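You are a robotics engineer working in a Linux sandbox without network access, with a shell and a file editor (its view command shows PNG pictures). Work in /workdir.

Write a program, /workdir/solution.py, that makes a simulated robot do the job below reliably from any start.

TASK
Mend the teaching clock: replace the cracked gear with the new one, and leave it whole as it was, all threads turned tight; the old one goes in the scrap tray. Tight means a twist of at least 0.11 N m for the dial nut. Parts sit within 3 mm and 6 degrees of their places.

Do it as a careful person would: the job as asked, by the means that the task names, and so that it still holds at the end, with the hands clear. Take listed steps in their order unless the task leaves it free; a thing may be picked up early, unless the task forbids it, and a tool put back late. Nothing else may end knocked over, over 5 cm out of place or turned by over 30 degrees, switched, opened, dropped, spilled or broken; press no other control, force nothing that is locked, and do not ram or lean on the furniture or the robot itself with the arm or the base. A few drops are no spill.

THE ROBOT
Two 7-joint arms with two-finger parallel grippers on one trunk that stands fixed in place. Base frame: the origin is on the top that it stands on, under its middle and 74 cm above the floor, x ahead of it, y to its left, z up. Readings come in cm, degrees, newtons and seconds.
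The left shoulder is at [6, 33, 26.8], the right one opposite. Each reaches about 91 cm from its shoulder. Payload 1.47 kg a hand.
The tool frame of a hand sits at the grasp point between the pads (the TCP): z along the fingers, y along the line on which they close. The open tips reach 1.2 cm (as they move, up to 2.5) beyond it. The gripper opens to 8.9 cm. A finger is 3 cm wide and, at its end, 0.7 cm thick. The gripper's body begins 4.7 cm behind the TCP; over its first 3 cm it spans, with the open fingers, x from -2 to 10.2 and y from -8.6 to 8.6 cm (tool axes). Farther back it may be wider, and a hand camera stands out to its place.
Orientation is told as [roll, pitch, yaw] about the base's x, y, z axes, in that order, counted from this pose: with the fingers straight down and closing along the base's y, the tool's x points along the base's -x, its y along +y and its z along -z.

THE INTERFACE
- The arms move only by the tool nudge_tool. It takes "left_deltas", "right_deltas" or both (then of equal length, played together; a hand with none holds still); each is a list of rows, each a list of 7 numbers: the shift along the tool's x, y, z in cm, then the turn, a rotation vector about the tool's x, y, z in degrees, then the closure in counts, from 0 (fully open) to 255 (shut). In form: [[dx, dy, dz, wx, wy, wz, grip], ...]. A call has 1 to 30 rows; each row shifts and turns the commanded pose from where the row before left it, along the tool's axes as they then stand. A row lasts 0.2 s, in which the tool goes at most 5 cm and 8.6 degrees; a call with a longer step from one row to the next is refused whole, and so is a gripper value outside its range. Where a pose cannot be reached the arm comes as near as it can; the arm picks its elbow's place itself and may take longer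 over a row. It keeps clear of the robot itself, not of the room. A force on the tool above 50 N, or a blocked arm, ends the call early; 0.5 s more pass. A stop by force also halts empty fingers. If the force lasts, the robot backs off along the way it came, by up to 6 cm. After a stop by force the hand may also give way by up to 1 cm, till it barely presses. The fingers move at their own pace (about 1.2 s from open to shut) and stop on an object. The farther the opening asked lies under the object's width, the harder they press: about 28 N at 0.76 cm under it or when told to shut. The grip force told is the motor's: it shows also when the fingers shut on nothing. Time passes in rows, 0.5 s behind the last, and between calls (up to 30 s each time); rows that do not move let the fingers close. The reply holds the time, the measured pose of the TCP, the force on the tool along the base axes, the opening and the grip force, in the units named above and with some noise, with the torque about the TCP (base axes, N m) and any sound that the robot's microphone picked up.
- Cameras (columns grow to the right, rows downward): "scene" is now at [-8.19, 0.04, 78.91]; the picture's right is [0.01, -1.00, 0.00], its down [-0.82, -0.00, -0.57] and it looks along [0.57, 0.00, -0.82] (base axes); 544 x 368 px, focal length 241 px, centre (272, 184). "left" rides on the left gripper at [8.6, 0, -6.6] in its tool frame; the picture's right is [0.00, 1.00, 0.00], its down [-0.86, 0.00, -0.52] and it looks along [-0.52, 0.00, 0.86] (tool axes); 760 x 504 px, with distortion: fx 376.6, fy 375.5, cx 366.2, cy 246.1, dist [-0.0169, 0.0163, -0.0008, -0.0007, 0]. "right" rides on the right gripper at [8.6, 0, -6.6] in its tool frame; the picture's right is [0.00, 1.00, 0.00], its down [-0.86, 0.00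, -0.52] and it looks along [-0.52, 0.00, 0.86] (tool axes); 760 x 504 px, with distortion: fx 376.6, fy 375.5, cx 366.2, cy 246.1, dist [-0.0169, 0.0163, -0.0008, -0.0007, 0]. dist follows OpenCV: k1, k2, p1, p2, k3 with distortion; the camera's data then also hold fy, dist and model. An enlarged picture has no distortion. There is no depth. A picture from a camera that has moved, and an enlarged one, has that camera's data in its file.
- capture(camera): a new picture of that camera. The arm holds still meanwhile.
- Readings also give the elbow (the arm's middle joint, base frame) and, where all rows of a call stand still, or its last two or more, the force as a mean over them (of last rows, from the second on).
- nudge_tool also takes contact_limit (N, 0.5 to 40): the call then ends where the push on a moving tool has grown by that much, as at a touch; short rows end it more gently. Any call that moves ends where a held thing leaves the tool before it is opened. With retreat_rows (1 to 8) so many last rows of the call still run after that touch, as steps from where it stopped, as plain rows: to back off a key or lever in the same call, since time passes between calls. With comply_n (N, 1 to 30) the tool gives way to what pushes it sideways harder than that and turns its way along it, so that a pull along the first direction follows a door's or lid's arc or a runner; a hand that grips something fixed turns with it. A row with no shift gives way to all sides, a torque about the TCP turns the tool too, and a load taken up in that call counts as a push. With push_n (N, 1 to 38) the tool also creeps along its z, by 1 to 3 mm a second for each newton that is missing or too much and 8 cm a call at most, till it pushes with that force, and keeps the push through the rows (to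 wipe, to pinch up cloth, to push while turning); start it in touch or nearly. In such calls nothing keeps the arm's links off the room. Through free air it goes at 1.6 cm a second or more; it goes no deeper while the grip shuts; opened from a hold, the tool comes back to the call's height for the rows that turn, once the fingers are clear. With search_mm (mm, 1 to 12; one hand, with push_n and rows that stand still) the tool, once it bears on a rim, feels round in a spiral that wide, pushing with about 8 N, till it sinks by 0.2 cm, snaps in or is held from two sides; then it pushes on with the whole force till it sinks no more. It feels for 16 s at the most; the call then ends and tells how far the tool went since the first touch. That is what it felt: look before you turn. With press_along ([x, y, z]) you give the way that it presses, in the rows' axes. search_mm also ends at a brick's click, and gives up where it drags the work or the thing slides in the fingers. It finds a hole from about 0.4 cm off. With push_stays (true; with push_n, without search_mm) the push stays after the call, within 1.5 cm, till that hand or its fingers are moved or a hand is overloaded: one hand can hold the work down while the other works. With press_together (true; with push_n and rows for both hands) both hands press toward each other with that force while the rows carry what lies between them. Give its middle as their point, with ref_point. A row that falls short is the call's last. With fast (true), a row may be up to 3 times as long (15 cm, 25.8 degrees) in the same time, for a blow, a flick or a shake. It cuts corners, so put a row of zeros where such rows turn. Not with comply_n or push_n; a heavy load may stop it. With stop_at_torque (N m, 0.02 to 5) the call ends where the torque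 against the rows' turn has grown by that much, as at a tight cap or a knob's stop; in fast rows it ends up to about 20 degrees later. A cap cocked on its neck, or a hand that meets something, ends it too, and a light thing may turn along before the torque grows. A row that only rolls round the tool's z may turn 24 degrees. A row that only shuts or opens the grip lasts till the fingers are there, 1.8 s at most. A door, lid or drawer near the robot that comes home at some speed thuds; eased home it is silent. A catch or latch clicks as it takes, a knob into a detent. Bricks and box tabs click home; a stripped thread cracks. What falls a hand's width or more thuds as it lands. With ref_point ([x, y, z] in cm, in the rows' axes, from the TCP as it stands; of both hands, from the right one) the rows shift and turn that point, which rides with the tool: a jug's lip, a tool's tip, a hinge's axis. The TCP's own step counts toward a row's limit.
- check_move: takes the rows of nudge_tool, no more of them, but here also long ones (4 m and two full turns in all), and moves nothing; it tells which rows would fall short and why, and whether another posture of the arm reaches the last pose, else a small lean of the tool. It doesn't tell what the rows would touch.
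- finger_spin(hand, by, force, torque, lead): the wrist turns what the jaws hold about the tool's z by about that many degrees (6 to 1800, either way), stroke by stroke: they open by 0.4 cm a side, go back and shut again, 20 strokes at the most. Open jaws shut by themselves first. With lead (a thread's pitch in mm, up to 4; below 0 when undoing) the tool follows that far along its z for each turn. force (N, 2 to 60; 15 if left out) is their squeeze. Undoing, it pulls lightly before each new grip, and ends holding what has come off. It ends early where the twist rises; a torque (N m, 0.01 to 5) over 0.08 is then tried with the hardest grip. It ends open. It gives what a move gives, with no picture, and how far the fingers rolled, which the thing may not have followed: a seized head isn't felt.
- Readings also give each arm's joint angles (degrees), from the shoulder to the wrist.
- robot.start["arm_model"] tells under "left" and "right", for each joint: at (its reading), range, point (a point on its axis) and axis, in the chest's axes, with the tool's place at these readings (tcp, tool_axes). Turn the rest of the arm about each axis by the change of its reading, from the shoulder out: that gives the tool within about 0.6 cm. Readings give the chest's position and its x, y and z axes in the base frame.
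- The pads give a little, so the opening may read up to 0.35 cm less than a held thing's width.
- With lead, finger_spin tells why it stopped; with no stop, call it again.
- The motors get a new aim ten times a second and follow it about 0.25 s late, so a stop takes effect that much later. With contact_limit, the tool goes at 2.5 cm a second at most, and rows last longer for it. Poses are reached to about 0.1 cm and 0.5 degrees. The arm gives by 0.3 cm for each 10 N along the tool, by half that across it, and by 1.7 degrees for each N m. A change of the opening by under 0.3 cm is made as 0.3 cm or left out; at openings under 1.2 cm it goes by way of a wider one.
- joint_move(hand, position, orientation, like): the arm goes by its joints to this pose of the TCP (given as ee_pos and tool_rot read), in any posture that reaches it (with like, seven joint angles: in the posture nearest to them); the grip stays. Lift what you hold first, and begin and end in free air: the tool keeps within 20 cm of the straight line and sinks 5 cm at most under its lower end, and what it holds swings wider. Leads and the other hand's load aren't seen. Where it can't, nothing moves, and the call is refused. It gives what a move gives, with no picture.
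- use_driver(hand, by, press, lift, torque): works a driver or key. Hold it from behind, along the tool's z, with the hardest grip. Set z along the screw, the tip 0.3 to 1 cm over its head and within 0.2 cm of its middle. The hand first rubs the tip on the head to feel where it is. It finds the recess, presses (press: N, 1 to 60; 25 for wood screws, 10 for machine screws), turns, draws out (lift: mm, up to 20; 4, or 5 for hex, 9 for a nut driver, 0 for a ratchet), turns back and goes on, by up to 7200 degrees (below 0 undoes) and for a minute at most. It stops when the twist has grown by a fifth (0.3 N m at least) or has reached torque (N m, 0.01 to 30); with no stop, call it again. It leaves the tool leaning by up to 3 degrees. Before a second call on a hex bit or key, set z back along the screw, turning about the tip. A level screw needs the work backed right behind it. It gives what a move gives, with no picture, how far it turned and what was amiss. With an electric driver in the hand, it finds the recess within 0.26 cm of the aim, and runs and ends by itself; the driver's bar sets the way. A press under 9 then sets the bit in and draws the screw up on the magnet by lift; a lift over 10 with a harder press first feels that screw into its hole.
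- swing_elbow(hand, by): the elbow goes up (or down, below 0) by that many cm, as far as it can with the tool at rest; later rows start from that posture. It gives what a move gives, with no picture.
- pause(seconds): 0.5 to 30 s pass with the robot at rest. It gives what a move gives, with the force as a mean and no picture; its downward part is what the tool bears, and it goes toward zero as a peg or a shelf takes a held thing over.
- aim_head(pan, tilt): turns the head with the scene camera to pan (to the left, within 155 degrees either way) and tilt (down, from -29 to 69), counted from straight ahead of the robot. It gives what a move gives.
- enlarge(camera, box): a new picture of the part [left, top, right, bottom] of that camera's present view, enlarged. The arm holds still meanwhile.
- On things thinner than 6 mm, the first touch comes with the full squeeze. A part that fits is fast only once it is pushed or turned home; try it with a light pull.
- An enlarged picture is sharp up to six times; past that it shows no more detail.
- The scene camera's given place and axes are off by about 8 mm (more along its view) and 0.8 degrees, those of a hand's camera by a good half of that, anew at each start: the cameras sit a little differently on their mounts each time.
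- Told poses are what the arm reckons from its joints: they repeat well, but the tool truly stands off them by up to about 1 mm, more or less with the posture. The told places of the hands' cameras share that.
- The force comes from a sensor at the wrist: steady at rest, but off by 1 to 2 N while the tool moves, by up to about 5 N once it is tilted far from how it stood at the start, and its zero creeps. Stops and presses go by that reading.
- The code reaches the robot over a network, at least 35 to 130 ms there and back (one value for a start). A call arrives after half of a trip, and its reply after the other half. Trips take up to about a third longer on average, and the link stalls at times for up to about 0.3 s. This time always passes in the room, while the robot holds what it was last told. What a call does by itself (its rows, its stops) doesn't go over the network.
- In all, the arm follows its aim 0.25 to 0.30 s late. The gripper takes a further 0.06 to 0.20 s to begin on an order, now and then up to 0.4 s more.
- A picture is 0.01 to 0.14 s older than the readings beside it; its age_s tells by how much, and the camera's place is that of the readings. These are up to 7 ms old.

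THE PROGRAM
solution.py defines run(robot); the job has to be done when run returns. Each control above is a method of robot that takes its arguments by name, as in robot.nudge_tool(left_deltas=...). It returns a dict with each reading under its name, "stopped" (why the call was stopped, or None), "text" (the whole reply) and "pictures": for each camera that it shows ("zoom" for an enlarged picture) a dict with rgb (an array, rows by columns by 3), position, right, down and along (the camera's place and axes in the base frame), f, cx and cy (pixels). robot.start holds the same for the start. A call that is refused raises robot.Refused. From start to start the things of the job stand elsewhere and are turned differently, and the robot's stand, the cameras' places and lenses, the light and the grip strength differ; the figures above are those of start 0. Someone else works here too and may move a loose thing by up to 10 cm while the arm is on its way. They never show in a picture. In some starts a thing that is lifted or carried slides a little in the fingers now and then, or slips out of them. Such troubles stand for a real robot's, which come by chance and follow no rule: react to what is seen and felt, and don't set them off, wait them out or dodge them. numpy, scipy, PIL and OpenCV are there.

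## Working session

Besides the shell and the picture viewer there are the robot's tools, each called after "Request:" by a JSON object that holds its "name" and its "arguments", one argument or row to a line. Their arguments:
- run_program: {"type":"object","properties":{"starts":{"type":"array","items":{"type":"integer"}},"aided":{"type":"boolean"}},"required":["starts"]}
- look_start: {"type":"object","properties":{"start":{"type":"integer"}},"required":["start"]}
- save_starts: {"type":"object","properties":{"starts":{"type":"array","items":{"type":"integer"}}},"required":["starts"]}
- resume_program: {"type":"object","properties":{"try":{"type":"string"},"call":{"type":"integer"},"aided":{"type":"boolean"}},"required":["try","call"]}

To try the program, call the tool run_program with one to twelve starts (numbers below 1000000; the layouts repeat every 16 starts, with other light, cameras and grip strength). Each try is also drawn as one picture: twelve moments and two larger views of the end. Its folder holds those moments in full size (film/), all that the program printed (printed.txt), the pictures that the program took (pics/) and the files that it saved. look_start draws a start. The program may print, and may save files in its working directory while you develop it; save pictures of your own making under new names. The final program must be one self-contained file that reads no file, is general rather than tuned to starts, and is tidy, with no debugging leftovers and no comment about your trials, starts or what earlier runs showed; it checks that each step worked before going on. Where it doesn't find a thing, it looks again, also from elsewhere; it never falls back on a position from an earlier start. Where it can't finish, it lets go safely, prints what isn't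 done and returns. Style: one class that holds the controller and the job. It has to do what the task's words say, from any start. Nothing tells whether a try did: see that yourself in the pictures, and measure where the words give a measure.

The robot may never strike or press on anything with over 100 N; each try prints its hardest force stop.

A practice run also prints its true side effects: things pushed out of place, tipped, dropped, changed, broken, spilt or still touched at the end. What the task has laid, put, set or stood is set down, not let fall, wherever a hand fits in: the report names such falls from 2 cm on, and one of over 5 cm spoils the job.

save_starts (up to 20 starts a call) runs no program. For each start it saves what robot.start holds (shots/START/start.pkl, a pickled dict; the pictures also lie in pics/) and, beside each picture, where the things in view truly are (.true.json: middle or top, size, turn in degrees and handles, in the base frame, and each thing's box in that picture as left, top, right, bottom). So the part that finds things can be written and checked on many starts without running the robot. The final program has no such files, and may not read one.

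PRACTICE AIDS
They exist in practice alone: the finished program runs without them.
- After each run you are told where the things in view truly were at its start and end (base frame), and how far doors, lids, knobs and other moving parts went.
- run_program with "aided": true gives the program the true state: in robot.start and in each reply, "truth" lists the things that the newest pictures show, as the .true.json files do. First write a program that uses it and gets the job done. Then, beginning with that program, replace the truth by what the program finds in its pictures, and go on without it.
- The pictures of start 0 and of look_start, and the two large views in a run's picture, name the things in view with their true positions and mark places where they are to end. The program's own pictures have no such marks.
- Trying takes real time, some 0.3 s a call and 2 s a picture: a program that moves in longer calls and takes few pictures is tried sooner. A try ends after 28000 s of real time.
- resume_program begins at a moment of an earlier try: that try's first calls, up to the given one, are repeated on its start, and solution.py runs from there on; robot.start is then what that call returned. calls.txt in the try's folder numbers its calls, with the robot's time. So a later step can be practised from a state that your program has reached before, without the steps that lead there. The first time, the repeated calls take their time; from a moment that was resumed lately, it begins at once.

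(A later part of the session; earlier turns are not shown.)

```bash
cd /workdir; cat src/d_motion.py
```

```text
    # ------------------------------------------------------------------ the arm

    def call(self, control, **arguments):
        reply = getattr(self.robot, control)(**arguments)
        if f"{self.hand}_ee_pos" in reply:
            self.state = reply
        return reply

    def reading(self, name):
        return self.state[f"{self.hand}_{name}"]

    def tool(self):
        axes = Rotation.from_euler("xyz", self.reading("tool_rot"), degrees=True).as_matrix()
        return np.array(self.reading("ee_pos"), float), axes @ FINGERS_DOWN

    def other_hand(self):
        return "left" if self.hand == "right" else "right"

    @contextmanager
    def helper(self):
        """Lets the other hand work for a while."""
        held, self.held, self.hand = self.held, None, self.other_hand()
        try:
            yield
        finally:
            self.held, self.hand = held, self.other_hand()

    def shoulder(self, hand=None):
        start = self.robot.start
        return start["chest position"] + np.array(start["arm_model"][hand or self.hand]["point"][0])

    def facing(self, heading):
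        """Tool axes with the fingers straight down and the camera on the side of that heading."""
        return self.turn(UP * heading) @ np.diag([1.0, -1.0, -1.0])

    def rolled(self, position, roll):
        """The upright tool pose at a position with the wrist rolled so far from the middle of its range."""
        return position, self.facing(self.bearing(position - self.shoulder()) + roll)

    def roll_of(self, pose):
        return self.wrap(self.bearing(pose[1][:, 1]) + 90 - self.bearing(pose[0] - self.shoulder()))

    def stretch(self, pose):
        """How far out from the shoulder the wrist is at a tool pose."""
        return np.linalg.norm((pose[0] - 26 * pose[1][:, 2] - self.shoulder())[:2])

    def reaches(self, pose):
        return 23.5 < self.stretch(pose) < 70.3 and abs(self.roll_of(pose)) < WRIST_RANGE + 15

    def play(self, rows, **options):
        """Plays rows of shifts and turns; tells whether a stop that was asked for ended them."""
        rows = [[*map(float, row), self.grip[self.hand]] for row in rows]
        for first in range(0, len(rows), 30):
            reply = self.call("nudge_tool", **{f"{self.hand}_deltas": rows[first:first + 30]}, **options)
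            stopped = reply["stopped"] or ""
            if "held thing" in stopped or self.held and self.reading("opening") < 0.3 * self.taken.width:
                raise Slipped("a part slipped out of the fingers")
            if "blocked" in stopped or stopped and not options:
                raise Blocked(f"the arm was stopped: {stopped}")
            if stopped:
                return True
        return False

    def move(self, pose, step=3.0, **options):
        """Goes straight to a pose, rolling the way that the wrist allows."""
        start = self.tool()
        swing = self.wrap(self.bearing(pose[1][:, 1]) - self.bearing(start[1][:, 1]))
        if abs(swing) > 20:
            swing += 360 * np.round((self.roll_of(pose) - self.roll_of(start) - swing) / 360)
        lean = Rotation.from_matrix(start[1].T @ self.turn(-UP * swing) @ pose[1]).as_rotvec(degrees=True)
        shift = pose[0] - start[0]
        count = int(np.ceil(max(np.linalg.norm(shift) / step, (abs(swing) + np.linalg.norm(lean)) / 8.4, 1)))
        way = [self.turn(UP * swing * share) @ start[1] @ self.turn(lean * share)
               for share in np.linspace(0, 1, count + 1)]
        return self.play([[*(shift / count) @ a, *Rotation.from_matrix(a.T @ b).as_rotvec(degrees=True)]
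                          for a, b in zip(way, way[1:])], **options)

    def swing_to(self, pose, like=None):
        """Goes to a pose through free air by the joints; unless told otherwise elbow up and the wrist bent down."""
        spin = self.robot.start["arm_model"][self.hand]["axis"][0][2]
        like = like or [float(spin * self.bearing(pose[0] - self.shoulder())), 10, 0, 90, 0, 80, 0]
        angles = Rotation.from_matrix(pose[1] @ FINGERS_DOWN).as_euler("xyz", degrees=True)
        self.call("joint_move", hand=self.hand, position=pose[0].tolist(), orientation=angles.tolist(), like=like)

    def bend_back(self):
        """Keeps the tool's pose but bends the wrist the other way, as a hand that points outward and level needs it."""
        *arm, twist, bend, roll = self.reading("joint angles")
        with suppress(self.robot.Refused):
            if bend > 0:
                self.swing_to(self.tool(), [*arm, float(self.wrap(twist + 180)), -bend, float(self.wrap(roll + 180))])

    def shift(self, offset, step=3.0, **options):
        position, axes = self.tool()
        return self.move((position + offset, axes), step, **options)

    def settle(self, pose, within):
        """Goes to a pose until the point just beyond the finger tips lies that near its aim."""
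        for _ in range(5):
            position, axes = self.tool()
            miss = (position - pose[0] + 3 * (axes - pose[1])[:, 2]) @ pose[1]
            there = np.linalg.norm(miss * [1, 1, 0.2]) < within and np.allclose(axes, pose[1], atol=0.016)
            if there or np.linalg.norm(self.reading("wrist_force")) > 9:
                return
            self.move(pose)

    def rise(self, height=TRAVEL_Z):
        gap = height - self.tool()[0][2]
        if gap > 0.3:
            self.shift(UP * gap)

    def retreat(self, height):
        """Takes the hand up to a height, and in from a far reach."""
        self.rise()
        position, axes = self.tool()
        out = (position - self.shoulder()) * [1, 1, 0]
        inward = out * min(0, 50 / np.linalg.norm(out) - 1)
        self.move((position + inward + UP * max(height - position[2], 0), axes), 4.5)

    def travel(self, pose):
        """Goes to a pose by way of a height that clears the clock; tells whether it met something on the way down."""
        self.rise()
        position, axes = pose
        above = np.r_[position[:2], max(position[2], TRAVEL_Z)], axes
        self.move(above)
        if np.linalg.norm(self.tool()[0] - above[0]) > 2 and self.reaches(above):     # the arm is in an awkward posture
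            self.rise(24)
            self.swing_to((np.r_[position[:2], 24], axes))
            self.move(above)
        return position[2] < TRAVEL_Z - 0.1 and self.move(pose, 0.5, contact_limit=6)

    def stroke(self, angle, step=23.0, rise=0.0, **options):
        """Rolls the tool about its own axis; above zero is anticlockwise seen from above."""
        count = max(1, int(np.ceil(abs(angle) / step)))
        return self.play([[0, 0, -rise / count, 0, 0, -angle / count]] * count, **options)

    def aim_jaws(self, opening):
        """Sets the opening that the next rows ask for."""
        self.grip[self.hand] = int(np.interp(opening, [0, 1.2, 2.28, 3.29, 5.4, 8.88], [255, 220, 190, 160, 100, 0]))

    def jaws(self, opening):
        self.aim_jaws(opening)
        self.play([np.zeros(6)])
        return self.reading("opening")

    def look(self):
        return self.view_of(self.call("capture", camera=self.hand)["pictures"][self.hand], True)

    def look_closely(self, view, camera, point, radius):
        """An enlarged picture of what lies within the radius around a point of that view."""
        size = np.array(view.rgb.shape[1::-1])
        half = np.clip(view.focal[0] * radius / ((point - view.origin) @ view.axes[:, 2]) / size[1], 0.09, 0.5) * size
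        middle = np.clip(self.project(view, point), half, size - half)
        box = [int(value) for value in np.r_[middle - half, middle + half]]
        return self.view_of(self.call("enlarge", camera=camera, box=box)["pictures"]["zoom"], view.on_hand)

    # ------------------------------------------------------------------ getting to know the place

    def see_dial(self, picture):
        """Notes where the dial lies if the head's picture shows it."""
        view = self.view_of(picture, False)
        rough = self.spot_dial(view)
        if rough is not None:
            close = self.look_closely(view, "scene", np.r_[rough[:2], FACE_Z], 15)
            self.dial = (self.measure_dial(close, rough, known_turn=False) or [None])[0]
        return self.dial is not None

    def find_clock(self):
        """Looks around for the dial with the head; tells whether it was found."""
        for pan, tilt in ((0, 55), (-35, 50), (35, 50), (0, 35)):
            self.call("aim_head", pan=pan, tilt=tilt)
            if self.see_dial(self.call("capture", camera="scene")["pictures"]["scene"]):
                return True
        return False

    def stand_aside(self, distance):
        """Lifts the hand high and takes it that far to its own side."""
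        self.retreat(42)
        self.move((np.array([50, np.sign(self.shoulder()[1]) * distance, 46]), self.tool()[1]), 4.5)

    def choose_arm(self):
        """Takes the arm that stays off the side of the 12, where the leaflet stands, if it reaches the whole board."""
        ends = self.on_clock([20, -24], [-7, 8], 0)
        reach = {hand: np.linalg.norm((ends - self.shoulder(hand))[:, :2], axis=1).max() for hand in ("left", "right")}
        if not self.leaflet_way:
            self.hand = min(reach, key=lambda hand: self.in_clock(self.shoulder(hand))[1])
            if reach[self.hand] > 70:
                self.hand = min(reach, key=reach.get)
            with self.helper():
                self.stand_aside(min(33, np.sign(self.shoulder()[1]) * self.dial[1] + 43))
        if reach[self.hand] > 80:
            raise Trouble("the board is out of reach")
        if self.in_clock(self.shoulder())[1] > 25:      # a stretched upper arm would sink onto the leaflet
            self.span = 62.0

    def survey(self):
        """Looks at the clock from several sides; calibrates the hand camera and finds the tray and the gear."""
        self.rise(36)
        self.swing_to(self.rolled(self.on_clock(0, 0, 35), 0))
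        self.aim_jaws(4)
        views = [self.look()]
        for stations in (((10, -2, 23, 110), (-10, -2, 23, -10), (0, 0, 16, -WRIST_RANGE)),
                         ((8, -6, 26, -70), (-8, -6, 26, 50), (0, -3, 20, WRIST_RANGE))):
            for *place, roll in stations:
                self.move(self.rolled(self.on_clock(*place), roll), 4)
                views.append(self.look())
            if self.calibrate(views):
                self.tray = self.find_tray(views)
                if self.tray is not None:
                    break
        if self.tray is None:
            raise Trouble("the dial or the scrap tray could not be made out")
        self.map_board(views)
        self.poses = {name: self.seat(name) for name in self.stack}
        gears = [blob for view in views for blob in self.blobs(view, NEW_GEAR)
                 if np.linalg.norm(self.in_clock(blob.spot)[:2]) > DIAL_RADIUS]
        if gears:
            spot = min(gears, key=lambda blob: blob.misfit).spot
            self.poses[NEW_GEAR] = np.r_[spot[:2], BOARD_Z], self.seat(NEW_GEAR)[1]
        else:
            self.poses[NEW_GEAR] = self.search(NEW_GEAR)

    def follow_dial(self, view):
        found = self.measure_dial(view, self.dial)
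        if found and len(found[2][0]) > 24:
            self.dial = found[0]

    def lookout(self, spot, height, roll):
        """A tool pose within reach from which the camera sees the spot."""
        position = np.r_[spot[:2], height]
        for _ in range(2):
            position = np.r_[spot[:2], height] + self.rolled(position, roll)[1][:, 0] * (height - 14) * 0.4
            x, y, _ = self.in_clock(position)
            out = self.on_clock(np.clip(x, -36, 24), min(y, 6), height) - self.shoulder() * [1, 1, 0]
            radius = np.hypot(*out[:2])
            reach = np.clip(radius, 26, self.span + 2 - 0.2 * height)
            position = np.r_[self.shoulder()[:2] + out[:2] * reach / radius, height]
        return self.rolled(position, roll)

    def search(self, name):
        """Finds a part that is not where it was, and how it lies."""
        self.aim_jaws(8.8)
        last = self.poses.get(name, self.seat(name))[0]
        others = [pose[0] for other, pose in self.poses.items()
                  if other != name and other not in self.strays and PARTS[other].discs == PARTS[name].discs]
        tried = []
        for spot, height, roll in [(last, 22, 0), (last, 22, 120), (last, 22, -120)] + [
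                (self.on_clock(x, -4, 0), 30, roll) for x, roll in ((-20, -90), (-20, 90), (16, 90), (16, -90))]:
            self.travel(self.lookout(spot, height, roll))
            for blob in self.blobs(self.look(), name)[:3]:
                if any(np.linalg.norm((blob.spot - place)[:2]) < 2 for place in others + tried):
                    continue
                sightings = []
                for side in sorted((-110, 0, 110), key=lambda angle: abs(angle - roll - 1)):
                    self.travel(self.lookout(blob.spot, 15, side))
                    view = self.look()
                    for other in self.blobs(view, name):
                        gaps = np.linalg.norm(other.track - blob.track, axis=1)
                        if gaps.min() < 3:
                            middle = self.on_plane(view, (other.middle + other.far) / 2, other.track[gaps.argmin(), 2])
                            sightings.append((view, self.look_closely(view, self.hand, middle, 7), other))
                            break
                pose, match = self.any_pose(name, sightings) if len(sightings) > 1 else (None, 0)
                if match > 0.7:
                    self.strays.discard(name)
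                    return pose
                tried.append(blob.spot)
        raise Trouble(f"the {name} is nowhere to be seen")

    # ------------------------------------------------------------------ taking and putting

    def obstacles(self, but=None):
        """What stands on the board, as upright cylinders (x, y, radius, top)."""
        things = [(*self.dial[:2], DIAL_RADIUS, FACE_Z)]
        things += [(*self.seat(name)[0][:2], 0.45, PARTS[name].pin) for name in (NUT, NEW_GEAR)]
        for along in np.linspace(-1, 1, 9):
            for x, y in ((along, -1), (along, 1), (-1, along), (1, along)):
                things.append((*self.on_clock(*self.in_clock(self.tray) + 5.2 * np.array([x, y, 0]))[:2], 0.6, 3.0))
        for name, (position, axes) in self.poses.items():
            part = PARTS[name]
            if name != but and name not in self.strays:
                things += [(*position[:2], radius, position[2] + top) for radius, _, top in part.discs]
                for x in np.arange(1.5, part.pointer[3], 0.5) if part.pointer else ():
                    half, neck, barb, _, _, top = part.pointer
                    point = position + axes @ [x, 0, top]
                    things.append((*point[:2], barb if abs(x - neck - 0.3) < 0.6 else half, point[2] + 0.1))
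        return np.array(things)

    def crowding(self, pose, opening, obstacles):
        """How deep the open gripper would get into the things around it and toward the leaflet."""
< truncated lines 290-521 >
...nd self.close_on(name, grasp):
                return
        self.shift(-self.tool()[1][:, 2] * 8)
        with self.helper():
            self.shift(UP * (4 - self.tool()[0][2]), 0.4, contact_limit=3)
        raise Slipped(f"the {name} could not be taken back")

    def turn_over(self):
        """Rights the held part: the other hand takes it by its flat end, rolls it over and hands it back."""
        name, (x, z) = self.held, PARTS[self.held].handle
        if self.leaflet_way:
            raise Trouble(f"no hand is free to turn the {name} over")
        axes = np.array([[0, 0, -1], [1, 0, 0], [0, -1, 0]])
        hold = -np.array([x + TIP, 0, z]) @ axes, axes.T
        self.offer()
        pose = self.holding_pose(self.held_pose(), hold)
        with self.helper():
            home = self.tool(), self.reading("joint angles")
        try:
            with self.helper():
                taken = self.pinch(pose)
            if taken:
                self.strays.add(name)
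                self.let_go(back=6)
                with self.helper():
                    self.stroke(-180, 15)
                    position, axes = self.tool()
                self.poses[name] = position + axes @ hold[0], axes @ hold[1]
                self.take_back(name)
                self.strays.discard(name)
        finally:
            with self.helper():
                self.let_go(2.6, back=6)
                self.rise(40)
                self.swing_to(*home)
        position, axes = self.tool()
        self.move((position + UP * 2, self.facing(self.bearing(axes[:, 1]) + 90)))

    def held_pose(self):
        position, axes = self.tool()
        return position + axes @ self.hold[0], axes @ self.hold[1]

    def check_hold(self):
        """Measures how the part sits in the fingers now; gives the view."""
        name, view = self.held, self.look()
        pose, (position, axes) = self.held_pose(), self.tool()
        close = self.look_closely(view, self.hand, pose[0], max(PARTS[name].discs[0][0], 2.2))
        shapes = [self.silhouette(picture, name, pose[0]) for picture in (view, close)]
        best = pose, 0.0
        for slide, turn in ((0, 0), (0, 8), (0, -8), (0.7, 0), (0.4, 16), (0.4, -16)):
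            start = pose[0] + axes[:, 2] * slide, self.turn(pose[1][:, 2] * turn * bool(PARTS[name].pointer)) @ pose[1]
            result = self.fit(name, shapes, start, [0.2, 0.08, 0.3, 1.5, 5, 8], axes)
            best = max(best, result, key=lambda found: found[1])
            if best[1] > 0.9:
                break
        (place, turn), match = best
        if not PARTS[name].pointer:
            turn = turn @ self.turn(UP * self.bearing(pose[1][:, 0] @ turn))
        if match > 0.65:
            self.hold = (place - position) @ axes, axes.T @ turn
        return view, match > 0.65

    def lower(self, goal):
        """Sets the held part down at the goal; tells whether it came to rest there."""
        position, axes = self.holding_pose(goal, self.hold)
        self.move((np.r_[position[:2], self.tool()[0][2]], axes))
        self.move((position + UP * 3.2, axes))
        if not self.move((position + UP * 0.7, axes), 0.4, contact_limit=5):
            ground = self.lowest(self.held, goal)
            tips = position[2] + axes[2, 2] * self.finger_tip(self.reading("opening")) - abs(axes[2, :2]) @ [1.5, 2]
            self.move((position - UP * min(0.6, tips - ground - 0.17), axes), 0.12, contact_limit=3)
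        if self.held_pose()[0][2] > goal[0][2] + 1.1:
            self.rise()
            return False
        name, self.poses[self.held] = self.held, (np.r_[self.held_pose()[0][:2], goal[0][2]], goal[1])
        self.let_go()
        pose, match = self.look_for(name, self.look(), self.poses[name], LYING)
        if match < 0.7:
            self.strays.add(name)
        else:
            self.poses[name] = pose
        return True

    def free_place(self, name, taken=()):
        """A pose on the bare board, close to the dial, with room for the part and the fingers."""
        part, axes = PARTS[name], self.seat(name)[1]
        points, room = self.bare
        room = room.copy()
        for x, y, radius, _ in [*self.obstacles(name), *[(*place[:2], 1.5, 0) for place in taken]]:
            room = np.minimum(room, np.hypot(points[..., 0] - x, points[..., 1] - y) - radius)
        lack = np.maximum(4.6 - room, 0)
        for x in np.arange(3, part.pointer[3] + 1, 1.0) if part.pointer else ():
            columns, rows = np.round(self.turn(UP * part.turn)[:2, 0] * x / 0.2).astype(int)
            lack = np.maximum(lack, 1.8 - np.roll(room, (-rows, -columns), (0, 1)))
        local, reach = self.in_clock(points), np.linalg.norm((points - self.shoulder())[..., :2], axis=-1)
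        cost = (20 * lack + np.hypot(local[..., 0], local[..., 1]) + 2 * np.maximum(local[..., 1] - 2, 0)
                + 5 * abs(reach - np.clip(reach, 30, self.span - 2)))
        return points[np.unravel_index(cost.argmin(), cost.shape)], axes

    def park(self):
        """Lays the held part on the bare board."""
        taken = []
        for _ in range(4):
            position, axes = self.free_place(self.held, taken)
            axes = axes @ self.turn([self.taken.roll, 0, 0])
            position = position + UP * (BOARD_Z - self.lowest(self.held, (position, axes)))
            axes = self.reachable_turn(position, axes)
            self.travel(self.above((position, axes)))
            self.check_hold()
            if self.lower((position, axes)):
                return
            taken.append(position)
        raise Trouble(f"there is no room to put the {self.held} down")

    def reachable_turn(self, position, axes):
        """The part's axes, turned no more than the wrist needs to put it there; a round part stays as it is."""
        if not PARTS[self.held].pointer:
            axes = self.turn(UP * (self.bearing(self.held_pose()[1][:, 0]) - self.bearing(axes[:, 0]))) @ axes
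        obstacles = self.obstacles(self.held)

        def cost(turn):
            pose = self.holding_pose((position, self.turn(UP * turn) @ axes), self.hold)
            return abs(turn) + 999 * (not self.reaches(pose)) + 100 * self.crowding(pose, 3.5, obstacles)

        return self.turn(UP * min(range(-180, 180, 10), key=cost)) @ axes

    def scrap(self):
        """Lays the held gear in the tray."""
        for height in (TRAVEL_Z, 24, 24):
            self.travel(self.above((self.tray, self.reachable_turn(self.tray, np.eye(3))), height))
            tray = self.find_tray([self.check_hold()[0]])
            if tray is None:
                continue
            self.tray = tray
            if self.lower((tray, self.reachable_turn(tray, np.eye(3)))):
                offset = self.in_clock(self.poses[OLD_GEAR][0]) - self.in_clock(tray)
                self.scrapped = OLD_GEAR not in self.strays and np.hypot(*offset[:2]) < 2
                return
        raise Trouble("the cracked gear could not be laid in the tray")

    # ------------------------------------------------------------------ work on the clock

    def inspect(self, name, view):
        """Pose of a part that ought to sit on its pin."""
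        position, axes = self.seat(name)
        axes = self.turn(UP * self.bearing(self.poses[name][1][:, 0])) if PARTS[name].pointer else axes
        axes = axes @ self.turn([0, 4 * (name == MINUTE), 0])
        best = self.look_for(name, view, (position, axes), SEATED, covered=True)
        if best[1] < 0.7:
            for pose in [(position + UP * height, axes) for height in (0.8, 1.6)] + [self.poses[name]]:
                found = self.look_for(name, view, pose, SEATED, covered=True)
                best = found if found[1] > best[1] + 0.05 else best
        return best

    def check_clock(self):
        """Looks at the parts on the clock and notes those that do not sit right."""
        view = self.look()
        self.follow_dial(view)
        for name in self.stack:
            (position, axes), match = self.inspect(name, view)
            place = self.seat(name)[0]
            if match > 0.5:
                self.poses[name] = position, axes
            unseated = name == self.stack[-1] and (match < 0.5 or abs(position[2] - place[2]) > 0.27)
            if unseated or abs(self.askew(name)) > 5:
                self.misfits.add(name)

    def askew(self, name):
        """By how much a hand on the clock points off its place."""
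        turn = self.bearing(self.poses[name][1][:, 0]) - self.bearing(self.seat(name)[1][:, 0])
        return self.wrap(turn) if PARTS[name].pointer else 0

    def true_up(self, name):
        """Turns the hand that was just put on until it points right."""
        for _ in range(4):
            if abs(self.askew(name)) < 2.2 or not self.close_on(name, self.approach(name, self.seat(name))):
                return
            position, axes = self.held_pose()
            self.move(self.holding_pose((position, self.turn(-UP * self.askew(name)) @ axes), self.hold))
            self.let_go()
            self.misfits.discard(name)
            self.check_clock()

    def line_up(self, goal):
        """Brings the held part's bore right over its pin; tells whether the hold allows it."""
        name = self.held
        for _ in range(3):
            view, seen = self.check_hold()
            self.follow_dial(view)
            position = np.r_[self.seat(name)[0][:2], PARTS[name].pin + 0.25]
            pose = self.holding_pose((position, goal), self.hold)
            if not seen or not self.reaches(pose) or self.tilt(-pose[1][:, 2]) > 25:
                return False
            near = np.linalg.norm(pose[0] - self.tool()[0]) < 0.4
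            if near:
                self.settle(pose, 0.04)
                break
            self.settle((np.r_[pose[0][:2], max(pose[0][2], self.tool()[0][2] - 0.3)], pose[1]), 0.2)
            self.move(pose)
        return True

    def slide_on(self, name):
        """Slides the held gear or hand down its pin onto its seat."""
        part, (place, upright) = PARTS[name], self.seat(name)
        position, axes = self.holding_pose((place, upright), self.hold)
        if not self.reaches((position, axes)):
            return False
        self.travel((np.r_[position[:2], TRAVEL_Z], axes))
        on_pin = False
        for attempt in range(7):
            if not on_pin and not self.line_up(upright):
                return False
            self.shift(UP * (place[2] - 0.3 - self.held_pose()[0][2]), 0.16, contact_limit=4)
            if self.held_pose()[0][2] < place[2] + 0.25:
                return True
            if attempt > 0:
                self.play([np.zeros(6)] * 3, push_n=7, search_mm=3)
            on_pin = self.held_pose()[0][2] < part.pin - 0.45
            if not on_pin:
                self.shift(UP * 0.45)
        return False

    def regrip_nut(self, roll, height):
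        """Opens the fingers, rolls the wrist back and grips the nut anew, the tips at that height."""
        self.held = None
        self.jaws(4.0)
        self.stroke(roll - self.roll_of(self.tool()))
        self.move(self.rolled(self.on_clock(0, 0, height + TIP), roll))
        if abs(self.jaws(0) - PARTS[NUT].grips[0].width) > 0.35:
            raise Slipped("the nut is not on the arbor")

    def nut_is_free(self):
        """Pulls lightly at the gripped nut."""
        start = self.tool()[0][2]
        for needed in (0.1, 0.28):
            self.play([[0, 0, -0.11, 0, 0, 0]] * 2)
            if self.tool()[0][2] - start < needed:
                return False
        return True

    def unscrew(self):
        """Turns the nut off the arbor and lifts it."""
        self.aim_jaws(4.0)
        self.travel(self.rolled(self.on_clock(0, 0, TRAVEL_Z), -WRIST_RANGE))
        view = self.look()
        self.follow_dial(view)
        (position, _), match = self.inspect(NUT, view)
        if match < 0.6:
            raise Trouble("the nut is not to be seen on the arbor")
        bottom = max(position[2], PARTS[NUT].seat[2])
        pose = self.rolled(self.on_clock(0, 0, bottom + 0.2 + TIP), -WRIST_RANGE)
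        self.settle((pose[0] + UP * 2.6, pose[1]), 0.12)
        self.move(pose, 0.4, contact_limit=6)
        self.twist, rise = 0.0, PITCH * 2 * WRIST_RANGE / 360
        for _ in range(14):
            self.regrip_nut(-WRIST_RANGE, min(bottom, 7.95) + 0.15)
            self.stroke(2 * WRIST_RANGE, rise=rise)
            bottom += rise
            if self.nut_is_free():
                self.held, self.taken = NUT, PARTS[NUT].grips[0]
                self.hold = self.grasp(self.taken, 0).hold
                return self.lift()
        raise Trouble("the nut does not come off")

    def screw_on(self):
        """Starts the held nut on the arbor and turns it down until it bears."""
        place, axes = self.rolled(self.seat(NUT)[0], WRIST_RANGE)
        heading = self.bearing(axes[:, 1]) - self.bearing(self.holding_pose((place, np.eye(3)), self.hold)[1][:, 1])
        upright = self.turn(UP * heading)
        position, axes = self.holding_pose((place, upright), self.hold)
        if self.tilt(-axes[:, 2]) > 6:
            return False
        self.travel((np.r_[position[:2], TRAVEL_Z], axes))
        for attempt in range(4):
            if not self.line_up(upright) or self.tilt(-self.tool()[1][:, 2]) > 6:
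                return False
            self.shift(-UP * 1.0, 0.1, contact_limit=4)
            if attempt == 3:
                self.play([np.zeros(6)] * 3, push_n=6, search_mm=2)
            if self.held_pose()[0][2] < PARTS[NUT].pin - 0.1 or attempt == 3:
                break
            self.shift(UP * 0.35)
        self.shift(-UP * 0.1)
        self.stack.append(NUT)
        self.poses[NUT] = self.seat(NUT)
        self.held, sink = None, PITCH * 2 * WRIST_RANGE / 360
        for count in range(14):
            angle = -WRIST_RANGE - self.roll_of(self.tool())
            bears = self.stroke(angle, 23 if count < 6 else 10, -sink, stop_at_torque=0.07)
            if bears and self.tighten():
                return True
            self.regrip_nut(WRIST_RANGE, 7.5)
        return True

    def twist_reading(self):
        self.play([np.zeros(6)] * 2)
        return self.reading("moment")[2]

    def tighten(self):
        """Turns the nut on in small steps, reading the twist; tells whether it took any."""
        self.jaws(4.0)
        self.stroke(60 - self.roll_of(self.tool()))
        self.move(self.rolled(self.on_clock(0, 0, 7.4 + TIP), 60))
        zero = self.twist_reading()
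        self.jaws(0)
        self.twist = 0.0
        for step in range(60):
            self.play([[0, 0, 0, 0, 0, 3 if self.twist < 0.08 else 1], np.zeros(6), np.zeros(6)])
            self.twist = self.reading("moment")[2] - zero
            if self.twist > TIGHTEN_TO or step > 30 and self.twist < 0.05:
                break
        return self.twist > TIGHT + 0.02
```

```bash
cd /workdir; sed -n 288,523p src/d_motion.py
```

```text
    def crowding(self, pose, opening, obstacles):
        """How deep the open gripper would get into the things around it and toward the leaflet."""
        inner, tip = opening / 2, self.finger_tip(opening - 1.4)
        profile = (0, 0), (0.8, 0), (1.0, 0.6), (1.25, 1.2), (1.45, 1.75), (1.9, 2.9), (2.3, 4.1)
        points = [(x, side * (inner + out), tip - back)
                  for side in (-1, 1) for x in np.linspace(-1.5, 1.5, 5) for out, back in profile]
        points += [(x, y, -4.7) for x in (-2, 4, 10.2) for y in (-7, -3, 0, 3, 7)]
        points = pose[0] + np.array(points) @ pose[1].T
        sideways = obstacles[:, 2] + 0.3 - np.linalg.norm(points[:, None, :2] - obstacles[:, :2], axis=2)
        depth = np.minimum(sideways, obstacles[:, 3] + 0.05 - points[:, 2:]).max(1)
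        local = self.in_clock(points)
        ground = BOARD_Z * (abs(local[:, :2]) < BOARD_HALF + 1).all(1) + 0.05
        return max(depth.max(), (ground - points[:, 2]).max(), 0.2 * (local[:, 1].max() - 18), 0)

    def holding_pose(self, goal, hold):
        """The tool pose that puts a part so held at the goal."""
        axes = goal[1] @ hold[1].T
        return goal[0] - axes @ hold[0], axes

    def above(self, goal, height=TRAVEL_Z):
        """The tool pose that holds the held part over its goal."""
        position, axes = self.holding_pose(goal, self.hold)
        return np.r_[position[:2], height], axes

    def grasp(self, grip, heading, lean=0, aside=0, play=1.4):
        """Works a grip out: the camera toward a heading of the part's frame, the tool leaning and set off so far."""
        side = self.turn([-grip.roll, 0, 0])
        axes = side @ self.facing(heading) @ self.turn([0, lean, 0])
        tips = grip.spot + side[:, 2] * 1.5 * abs(np.sin(np.radians(lean))) + axes[:, 0] * aside
        hold = (axes[:, 2] * self.finger_tip(grip.width) - tips) @ axes, axes.T
        cost = 42 * grip.makeshift + abs(lean) + 8 * abs(aside) + 16 * (1.4 - play)
        if grip.headings is ALONG:
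            backward = heading > 90
            cost += 8 * (heading % 180 > 0) + (20 * (not backward) if grip.roll else 4 * backward)
        return SimpleNamespace(grip=grip, hold=hold, opening=grip.width + play, cost=cost)

    def grasps(self, name, pose):
        """The ways to take a part that lies like this."""
        roll = self.bearing(pose[1][2, :0:-1])
        for grip in PARTS[name].grips[:1 if name in self.stack else None]:
            if abs(self.wrap(grip.roll - roll)) < 55:
                stances = [(lean, 0) for lean in (0, -6, 6, -12, 12, -20, 20)[:5 if name in (NUT, MINUTE) else 7]]
                if grip.makeshift:
                    stances[3:] = (0, -0.9), (0, 0.9)
                for heading, stance, play in product(grip.headings, stances, (1.4, 0.9)):
                    yield self.grasp(grip, heading, *stance, play)

    def plan_grasp(self, name, pose, goal):
        """The grasp that is clear and within reach here and, if it can be, at the goal; and whether it is cramped."""
        obstacles, choices = self.obstacles(name), []
        for grasp in self.grasps(name, pose):
            here = self.holding_pose(pose, grasp.hold)
            if not self.reaches(here) or self.tilt(-here[1][:, 2]) > 55:
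                continue
            hover = here[0] - here[1][:, 2] * HOVER, here[1]
            crowding = max(self.crowding(at, grasp.opening, obstacles) for at in (here, hover))
            balks = sum(np.linalg.norm(at - here[0]) < 0.7 and abs(axes[:, 1] @ here[1][:, 1]) > 0.95
                        for at, axes in self.balked)
            cramp = 80 * crowding + 300 * max(crowding - 0.2, 0) + 70 * balks
            cost = (cramp + grasp.cost + 6 * max(self.stretch(here) - self.span, 0)
                    + abs(self.roll_of(here) - self.roll_of(self.tool())) / 100)
            if grasp.grip is PARTS[name].grips[0]:
                there = self.holding_pose(goal, grasp.hold)
                cost += min(20 * self.crowding(there, grasp.opening, obstacles) + 40 * (not self.reaches(there)), 40)
            choices.append((cost, cramp, grasp))
        _, cramp, grasp = min(choices, key=lambda choice: choice[0], default=(0, np.inf, None))
        return grasp, cramp > 60

    def locate(self, name):
        """Looks for a part that got away; one that has landed on its pin counts as sitting wrongly there."""
        position, _ = self.poses[name] = self.search(name)
        if np.linalg.norm((position - self.seat(name)[0])[:2]) < 0.5 and position[2] < PARTS[name].pin - 0.1:
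            self.stack += [name] * (name not in self.stack)
            self.misfits.add(name)
            raise Slipped(f"the {name} has fallen back on its pin")
        self.stack = [other for other in self.stack if other != name]
        self.misfits.discard(name)

    def approach(self, name, goal):
        """Hovers over the part and looks at it; gives the grasp planned for it."""
        for _ in range(8):
            if name in self.strays:
                self.locate(name)
            pose = self.poses[name]
            if 55 < self.tilt(pose[1][:, 2]) < 125 and self.tip_over(name):
                continue
            grasp, cramped = self.plan_grasp(name, pose, goal)
            if cramped and name not in self.stack and self.push_clear(name):
                continue
            if grasp is None:
                raise Trouble(f"the {name} lies where the fingers cannot get at it")
            position, axes = self.holding_pose(pose, grasp.hold)
            self.aim_jaws(grasp.opening)
            if self.travel((position - axes[:, 2] * HOVER, axes)):
                self.balked.append((position, axes))
                continue
            view = self.look()
            if name in self.stack:
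                self.follow_dial(view)
                found, match = self.inspect(name, view)
            else:
                found, match = self.look_for(name, view, pose, LYING, covered=True)
            if match > (0.45 if name in self.stack else 0.7):
                self.poses[name] = found
                if np.linalg.norm(found[0] - pose[0]) < 1 and found[1][:, 0] @ pose[1][:, 0] > 0.9:
                    return grasp
            else:
                self.strays.add(name)
        raise Trouble(f"the {name} could not be approached")

    def shove(self, name, middle, reach, ways, length):
        """Pushes a part with the side of the shut fingers; tells whether there was room for that.

        The tips aim at middle and meet the part that reach before it. ways: (cost, direction) to choose from.
        """
        obstacles, choices = self.obstacles(name), []
        for (cost, way), heading, aside in product(ways, (90, -90), (0, -0.8, 0.8)):
            axes = self.facing(self.bearing(way) + heading)
            start = middle - way * (reach + 1.7) + axes[:, 0] * aside + UP * TIP
            crowding = max(self.crowding((start + way * far, axes), 0, obstacles) for far in np.linspace(0, length, 4))
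            if crowding < 0.2 and self.reaches((start, axes)):
                effort = 5 * crowding + abs(aside) + abs(self.roll_of((start, axes))) / 500
                choices.append((cost + effort, start, axes, way))
        if not choices:
            return False
        _, start, axes, way = min(choices, key=lambda choice: choice[0])
        self.aim_jaws(0)
        if not self.travel((start, axes)):
            self.shift(way * length, 0.2, contact_limit=4)
            self.shift(-way * 0.5)
        self.rise()
        self.strays.add(name)
        self.balked.clear()
        return True

    def tip_over(self, name):
        """Pushes a part that stands on its rim over onto its underside."""
        (position, axes), (radius, _, height) = self.poses[name], PARTS[name].discs[0]
        way = self.unit(-axes[:, 2] * [1, 1, 0])
        ways = [(0, way), (0, -way)] if name == NUT else [(0, way)]
        middle = position + axes[:, 2] * height / 2 + UP * 0.6 * radius
        return self.shove(name, middle, height / 2, ways, 1.4 + 0.7 * radius)

    def push_clear(self, name):
        """Pushes a part that lies too close to something into the open."""
        (position, axes), obstacles, ways = self.poses[name], self.obstacles(name), []
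        middle = np.r_[position[:2], self.lowest(name, (position, axes)) + 0.3]
        walls = obstacles[obstacles[:, 3] > middle[2]]
        for angle in range(0, 360, 15):
            way = self.turn(UP * angle)[:, 0]
            track = middle + np.arange(5.0)[:, None] * way
            room = (np.linalg.norm(track[:, None, :2] - walls[:, :2], axis=2) - walls[:, 2]).min(1)
            clear = room.min() > min(room[0], PARTS[name].discs[0][0] + 0.3) - 0.15
            if clear and (not PARTS[name].pointer or way @ axes[:, 0] > -0.3):
                ways.append((10 * (self.floor(track[-1]) < self.floor(middle)) - min(room[-1], 5), way))
        return self.shove(name, middle, PARTS[name].discs[0][0], ways, 6)

    def close_on(self, name, grasp):
        """Goes down around the part and shuts the jaws; tells whether they hold it."""
        pose, width = self.holding_pose(self.poses[name], grasp.hold), grasp.grip.width
        self.settle((pose[0] - pose[1][:, 2] * (HOVER - 0.4), pose[1]), 0.12)
        self.move(pose, 0.4, contact_limit=5)
        if np.linalg.norm(self.tool()[0] - pose[0]) < 0.4 and abs(self.jaws(0) - width) < min(0.35, 0.7 * width):
            position, axes = self.tool()
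            x, _, z = (self.poses[name][0] - position) @ axes
            self.held, self.taken, self.hold = name, grasp.grip, (np.array([x, grasp.hold[0][1], z]), grasp.hold[1])
            self.balked.clear()
            return True
        self.balked.append(pose)
        self.let_go(grasp.opening)
        return False

    def let_go(self, opening=None, back=HOVER):
        opening = opening or self.reading("opening") + 1.3
        self.held = None
        self.jaws(opening)
        self.shift(-back * self.tool()[1][:, 2], 1.5)

    def lift(self):
        """Draws the held part straight up, off its pin if it sits on one."""
        name = self.held
        clear = self.tool()[0][2] + (PARTS[name].pin - PARTS[name].seat[2] + 0.4 if name in self.stack else 1.2)
        for _ in range(5):
            if not self.shift(UP * max(clear - self.tool()[0][2], 0.1), 0.4, contact_limit=7):
                break
        else:
            self.let_go()
            raise Slipped(f"the {name} does not come free")
        if name in self.stack:
            self.stack.remove(name)
            self.misfits.discard(name)
        self.rise()

    def take(self, name, goal):
        """Picks a part up so that it is held upright."""
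        for _ in range(8):
            if self.close_on(name, self.approach(name, goal)):
                self.lift()
                if self.taken.roll and not self.taken.makeshift:
                    self.turn_over()
                if self.taken is PARTS[name].grips[0]:
                    return
                self.park()
        raise Trouble(f"the {name} could not be gripped")

    def offer(self):
        """Leans the hand so that the held part's flat end points up toward the other arm."""
        if not PARTS[self.held].pointer:
            self.hold = self.hold[0], self.hold[1] @ self.turn(UP * self.bearing(-self.hold[1][0]))
        x, y, _ = self.in_clock(AHEAD)
        spot = self.on_clock(x, min(y, 0), 16.5)
        heading = self.bearing((self.shoulder(self.other_hand()) - spot) * [1, 2.5, 0])
        position, axes = self.holding_pose((spot, self.facing(heading) @ self.turn([0, 55, 0])), self.hold)
        self.travel((position + UP * 2, self.facing(self.bearing(axes[:, 1]) + 90)))
        self.move((position, axes))
        self.check_hold()

    def pinch(self, pose):
        """Brings the fingers around a flat end that is held out; tells whether they shut on it."""
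        position, axes = pose
        self.swing_to((position - axes[:, 2] * 6 + UP * 15, axes))
        self.aim_jaws(2.6)
        self.move((position - axes[:, 2] * 5, axes))
        self.settle((position - axes[:, 2] * 4, axes), 0.12)
        return not self.move(pose, 0.4, contact_limit=5) and self.jaws(0) < 0.8

    def take_back(self, name):
        grasp = self.grasp(PARTS[name].grips[0], 180 * (self.hold[1][0, 0] < 0))
        self.aim_jaws(grasp.opening)
        for _ in range(3):
            position, axes = self.holding_pose(self.poses[name], grasp.hold)
            self.move((position - axes[:, 2] * 3, axes))
            self.poses[name], match = self.look_for(name, self.look(), self.poses[name], [0.2, 0.2, 0.2, 2, 2, 2])
            if match > 0.45 and self.close_on(name, grasp):
                return
        self.shift(-self.tool()[1][:, 2] * 8)
```

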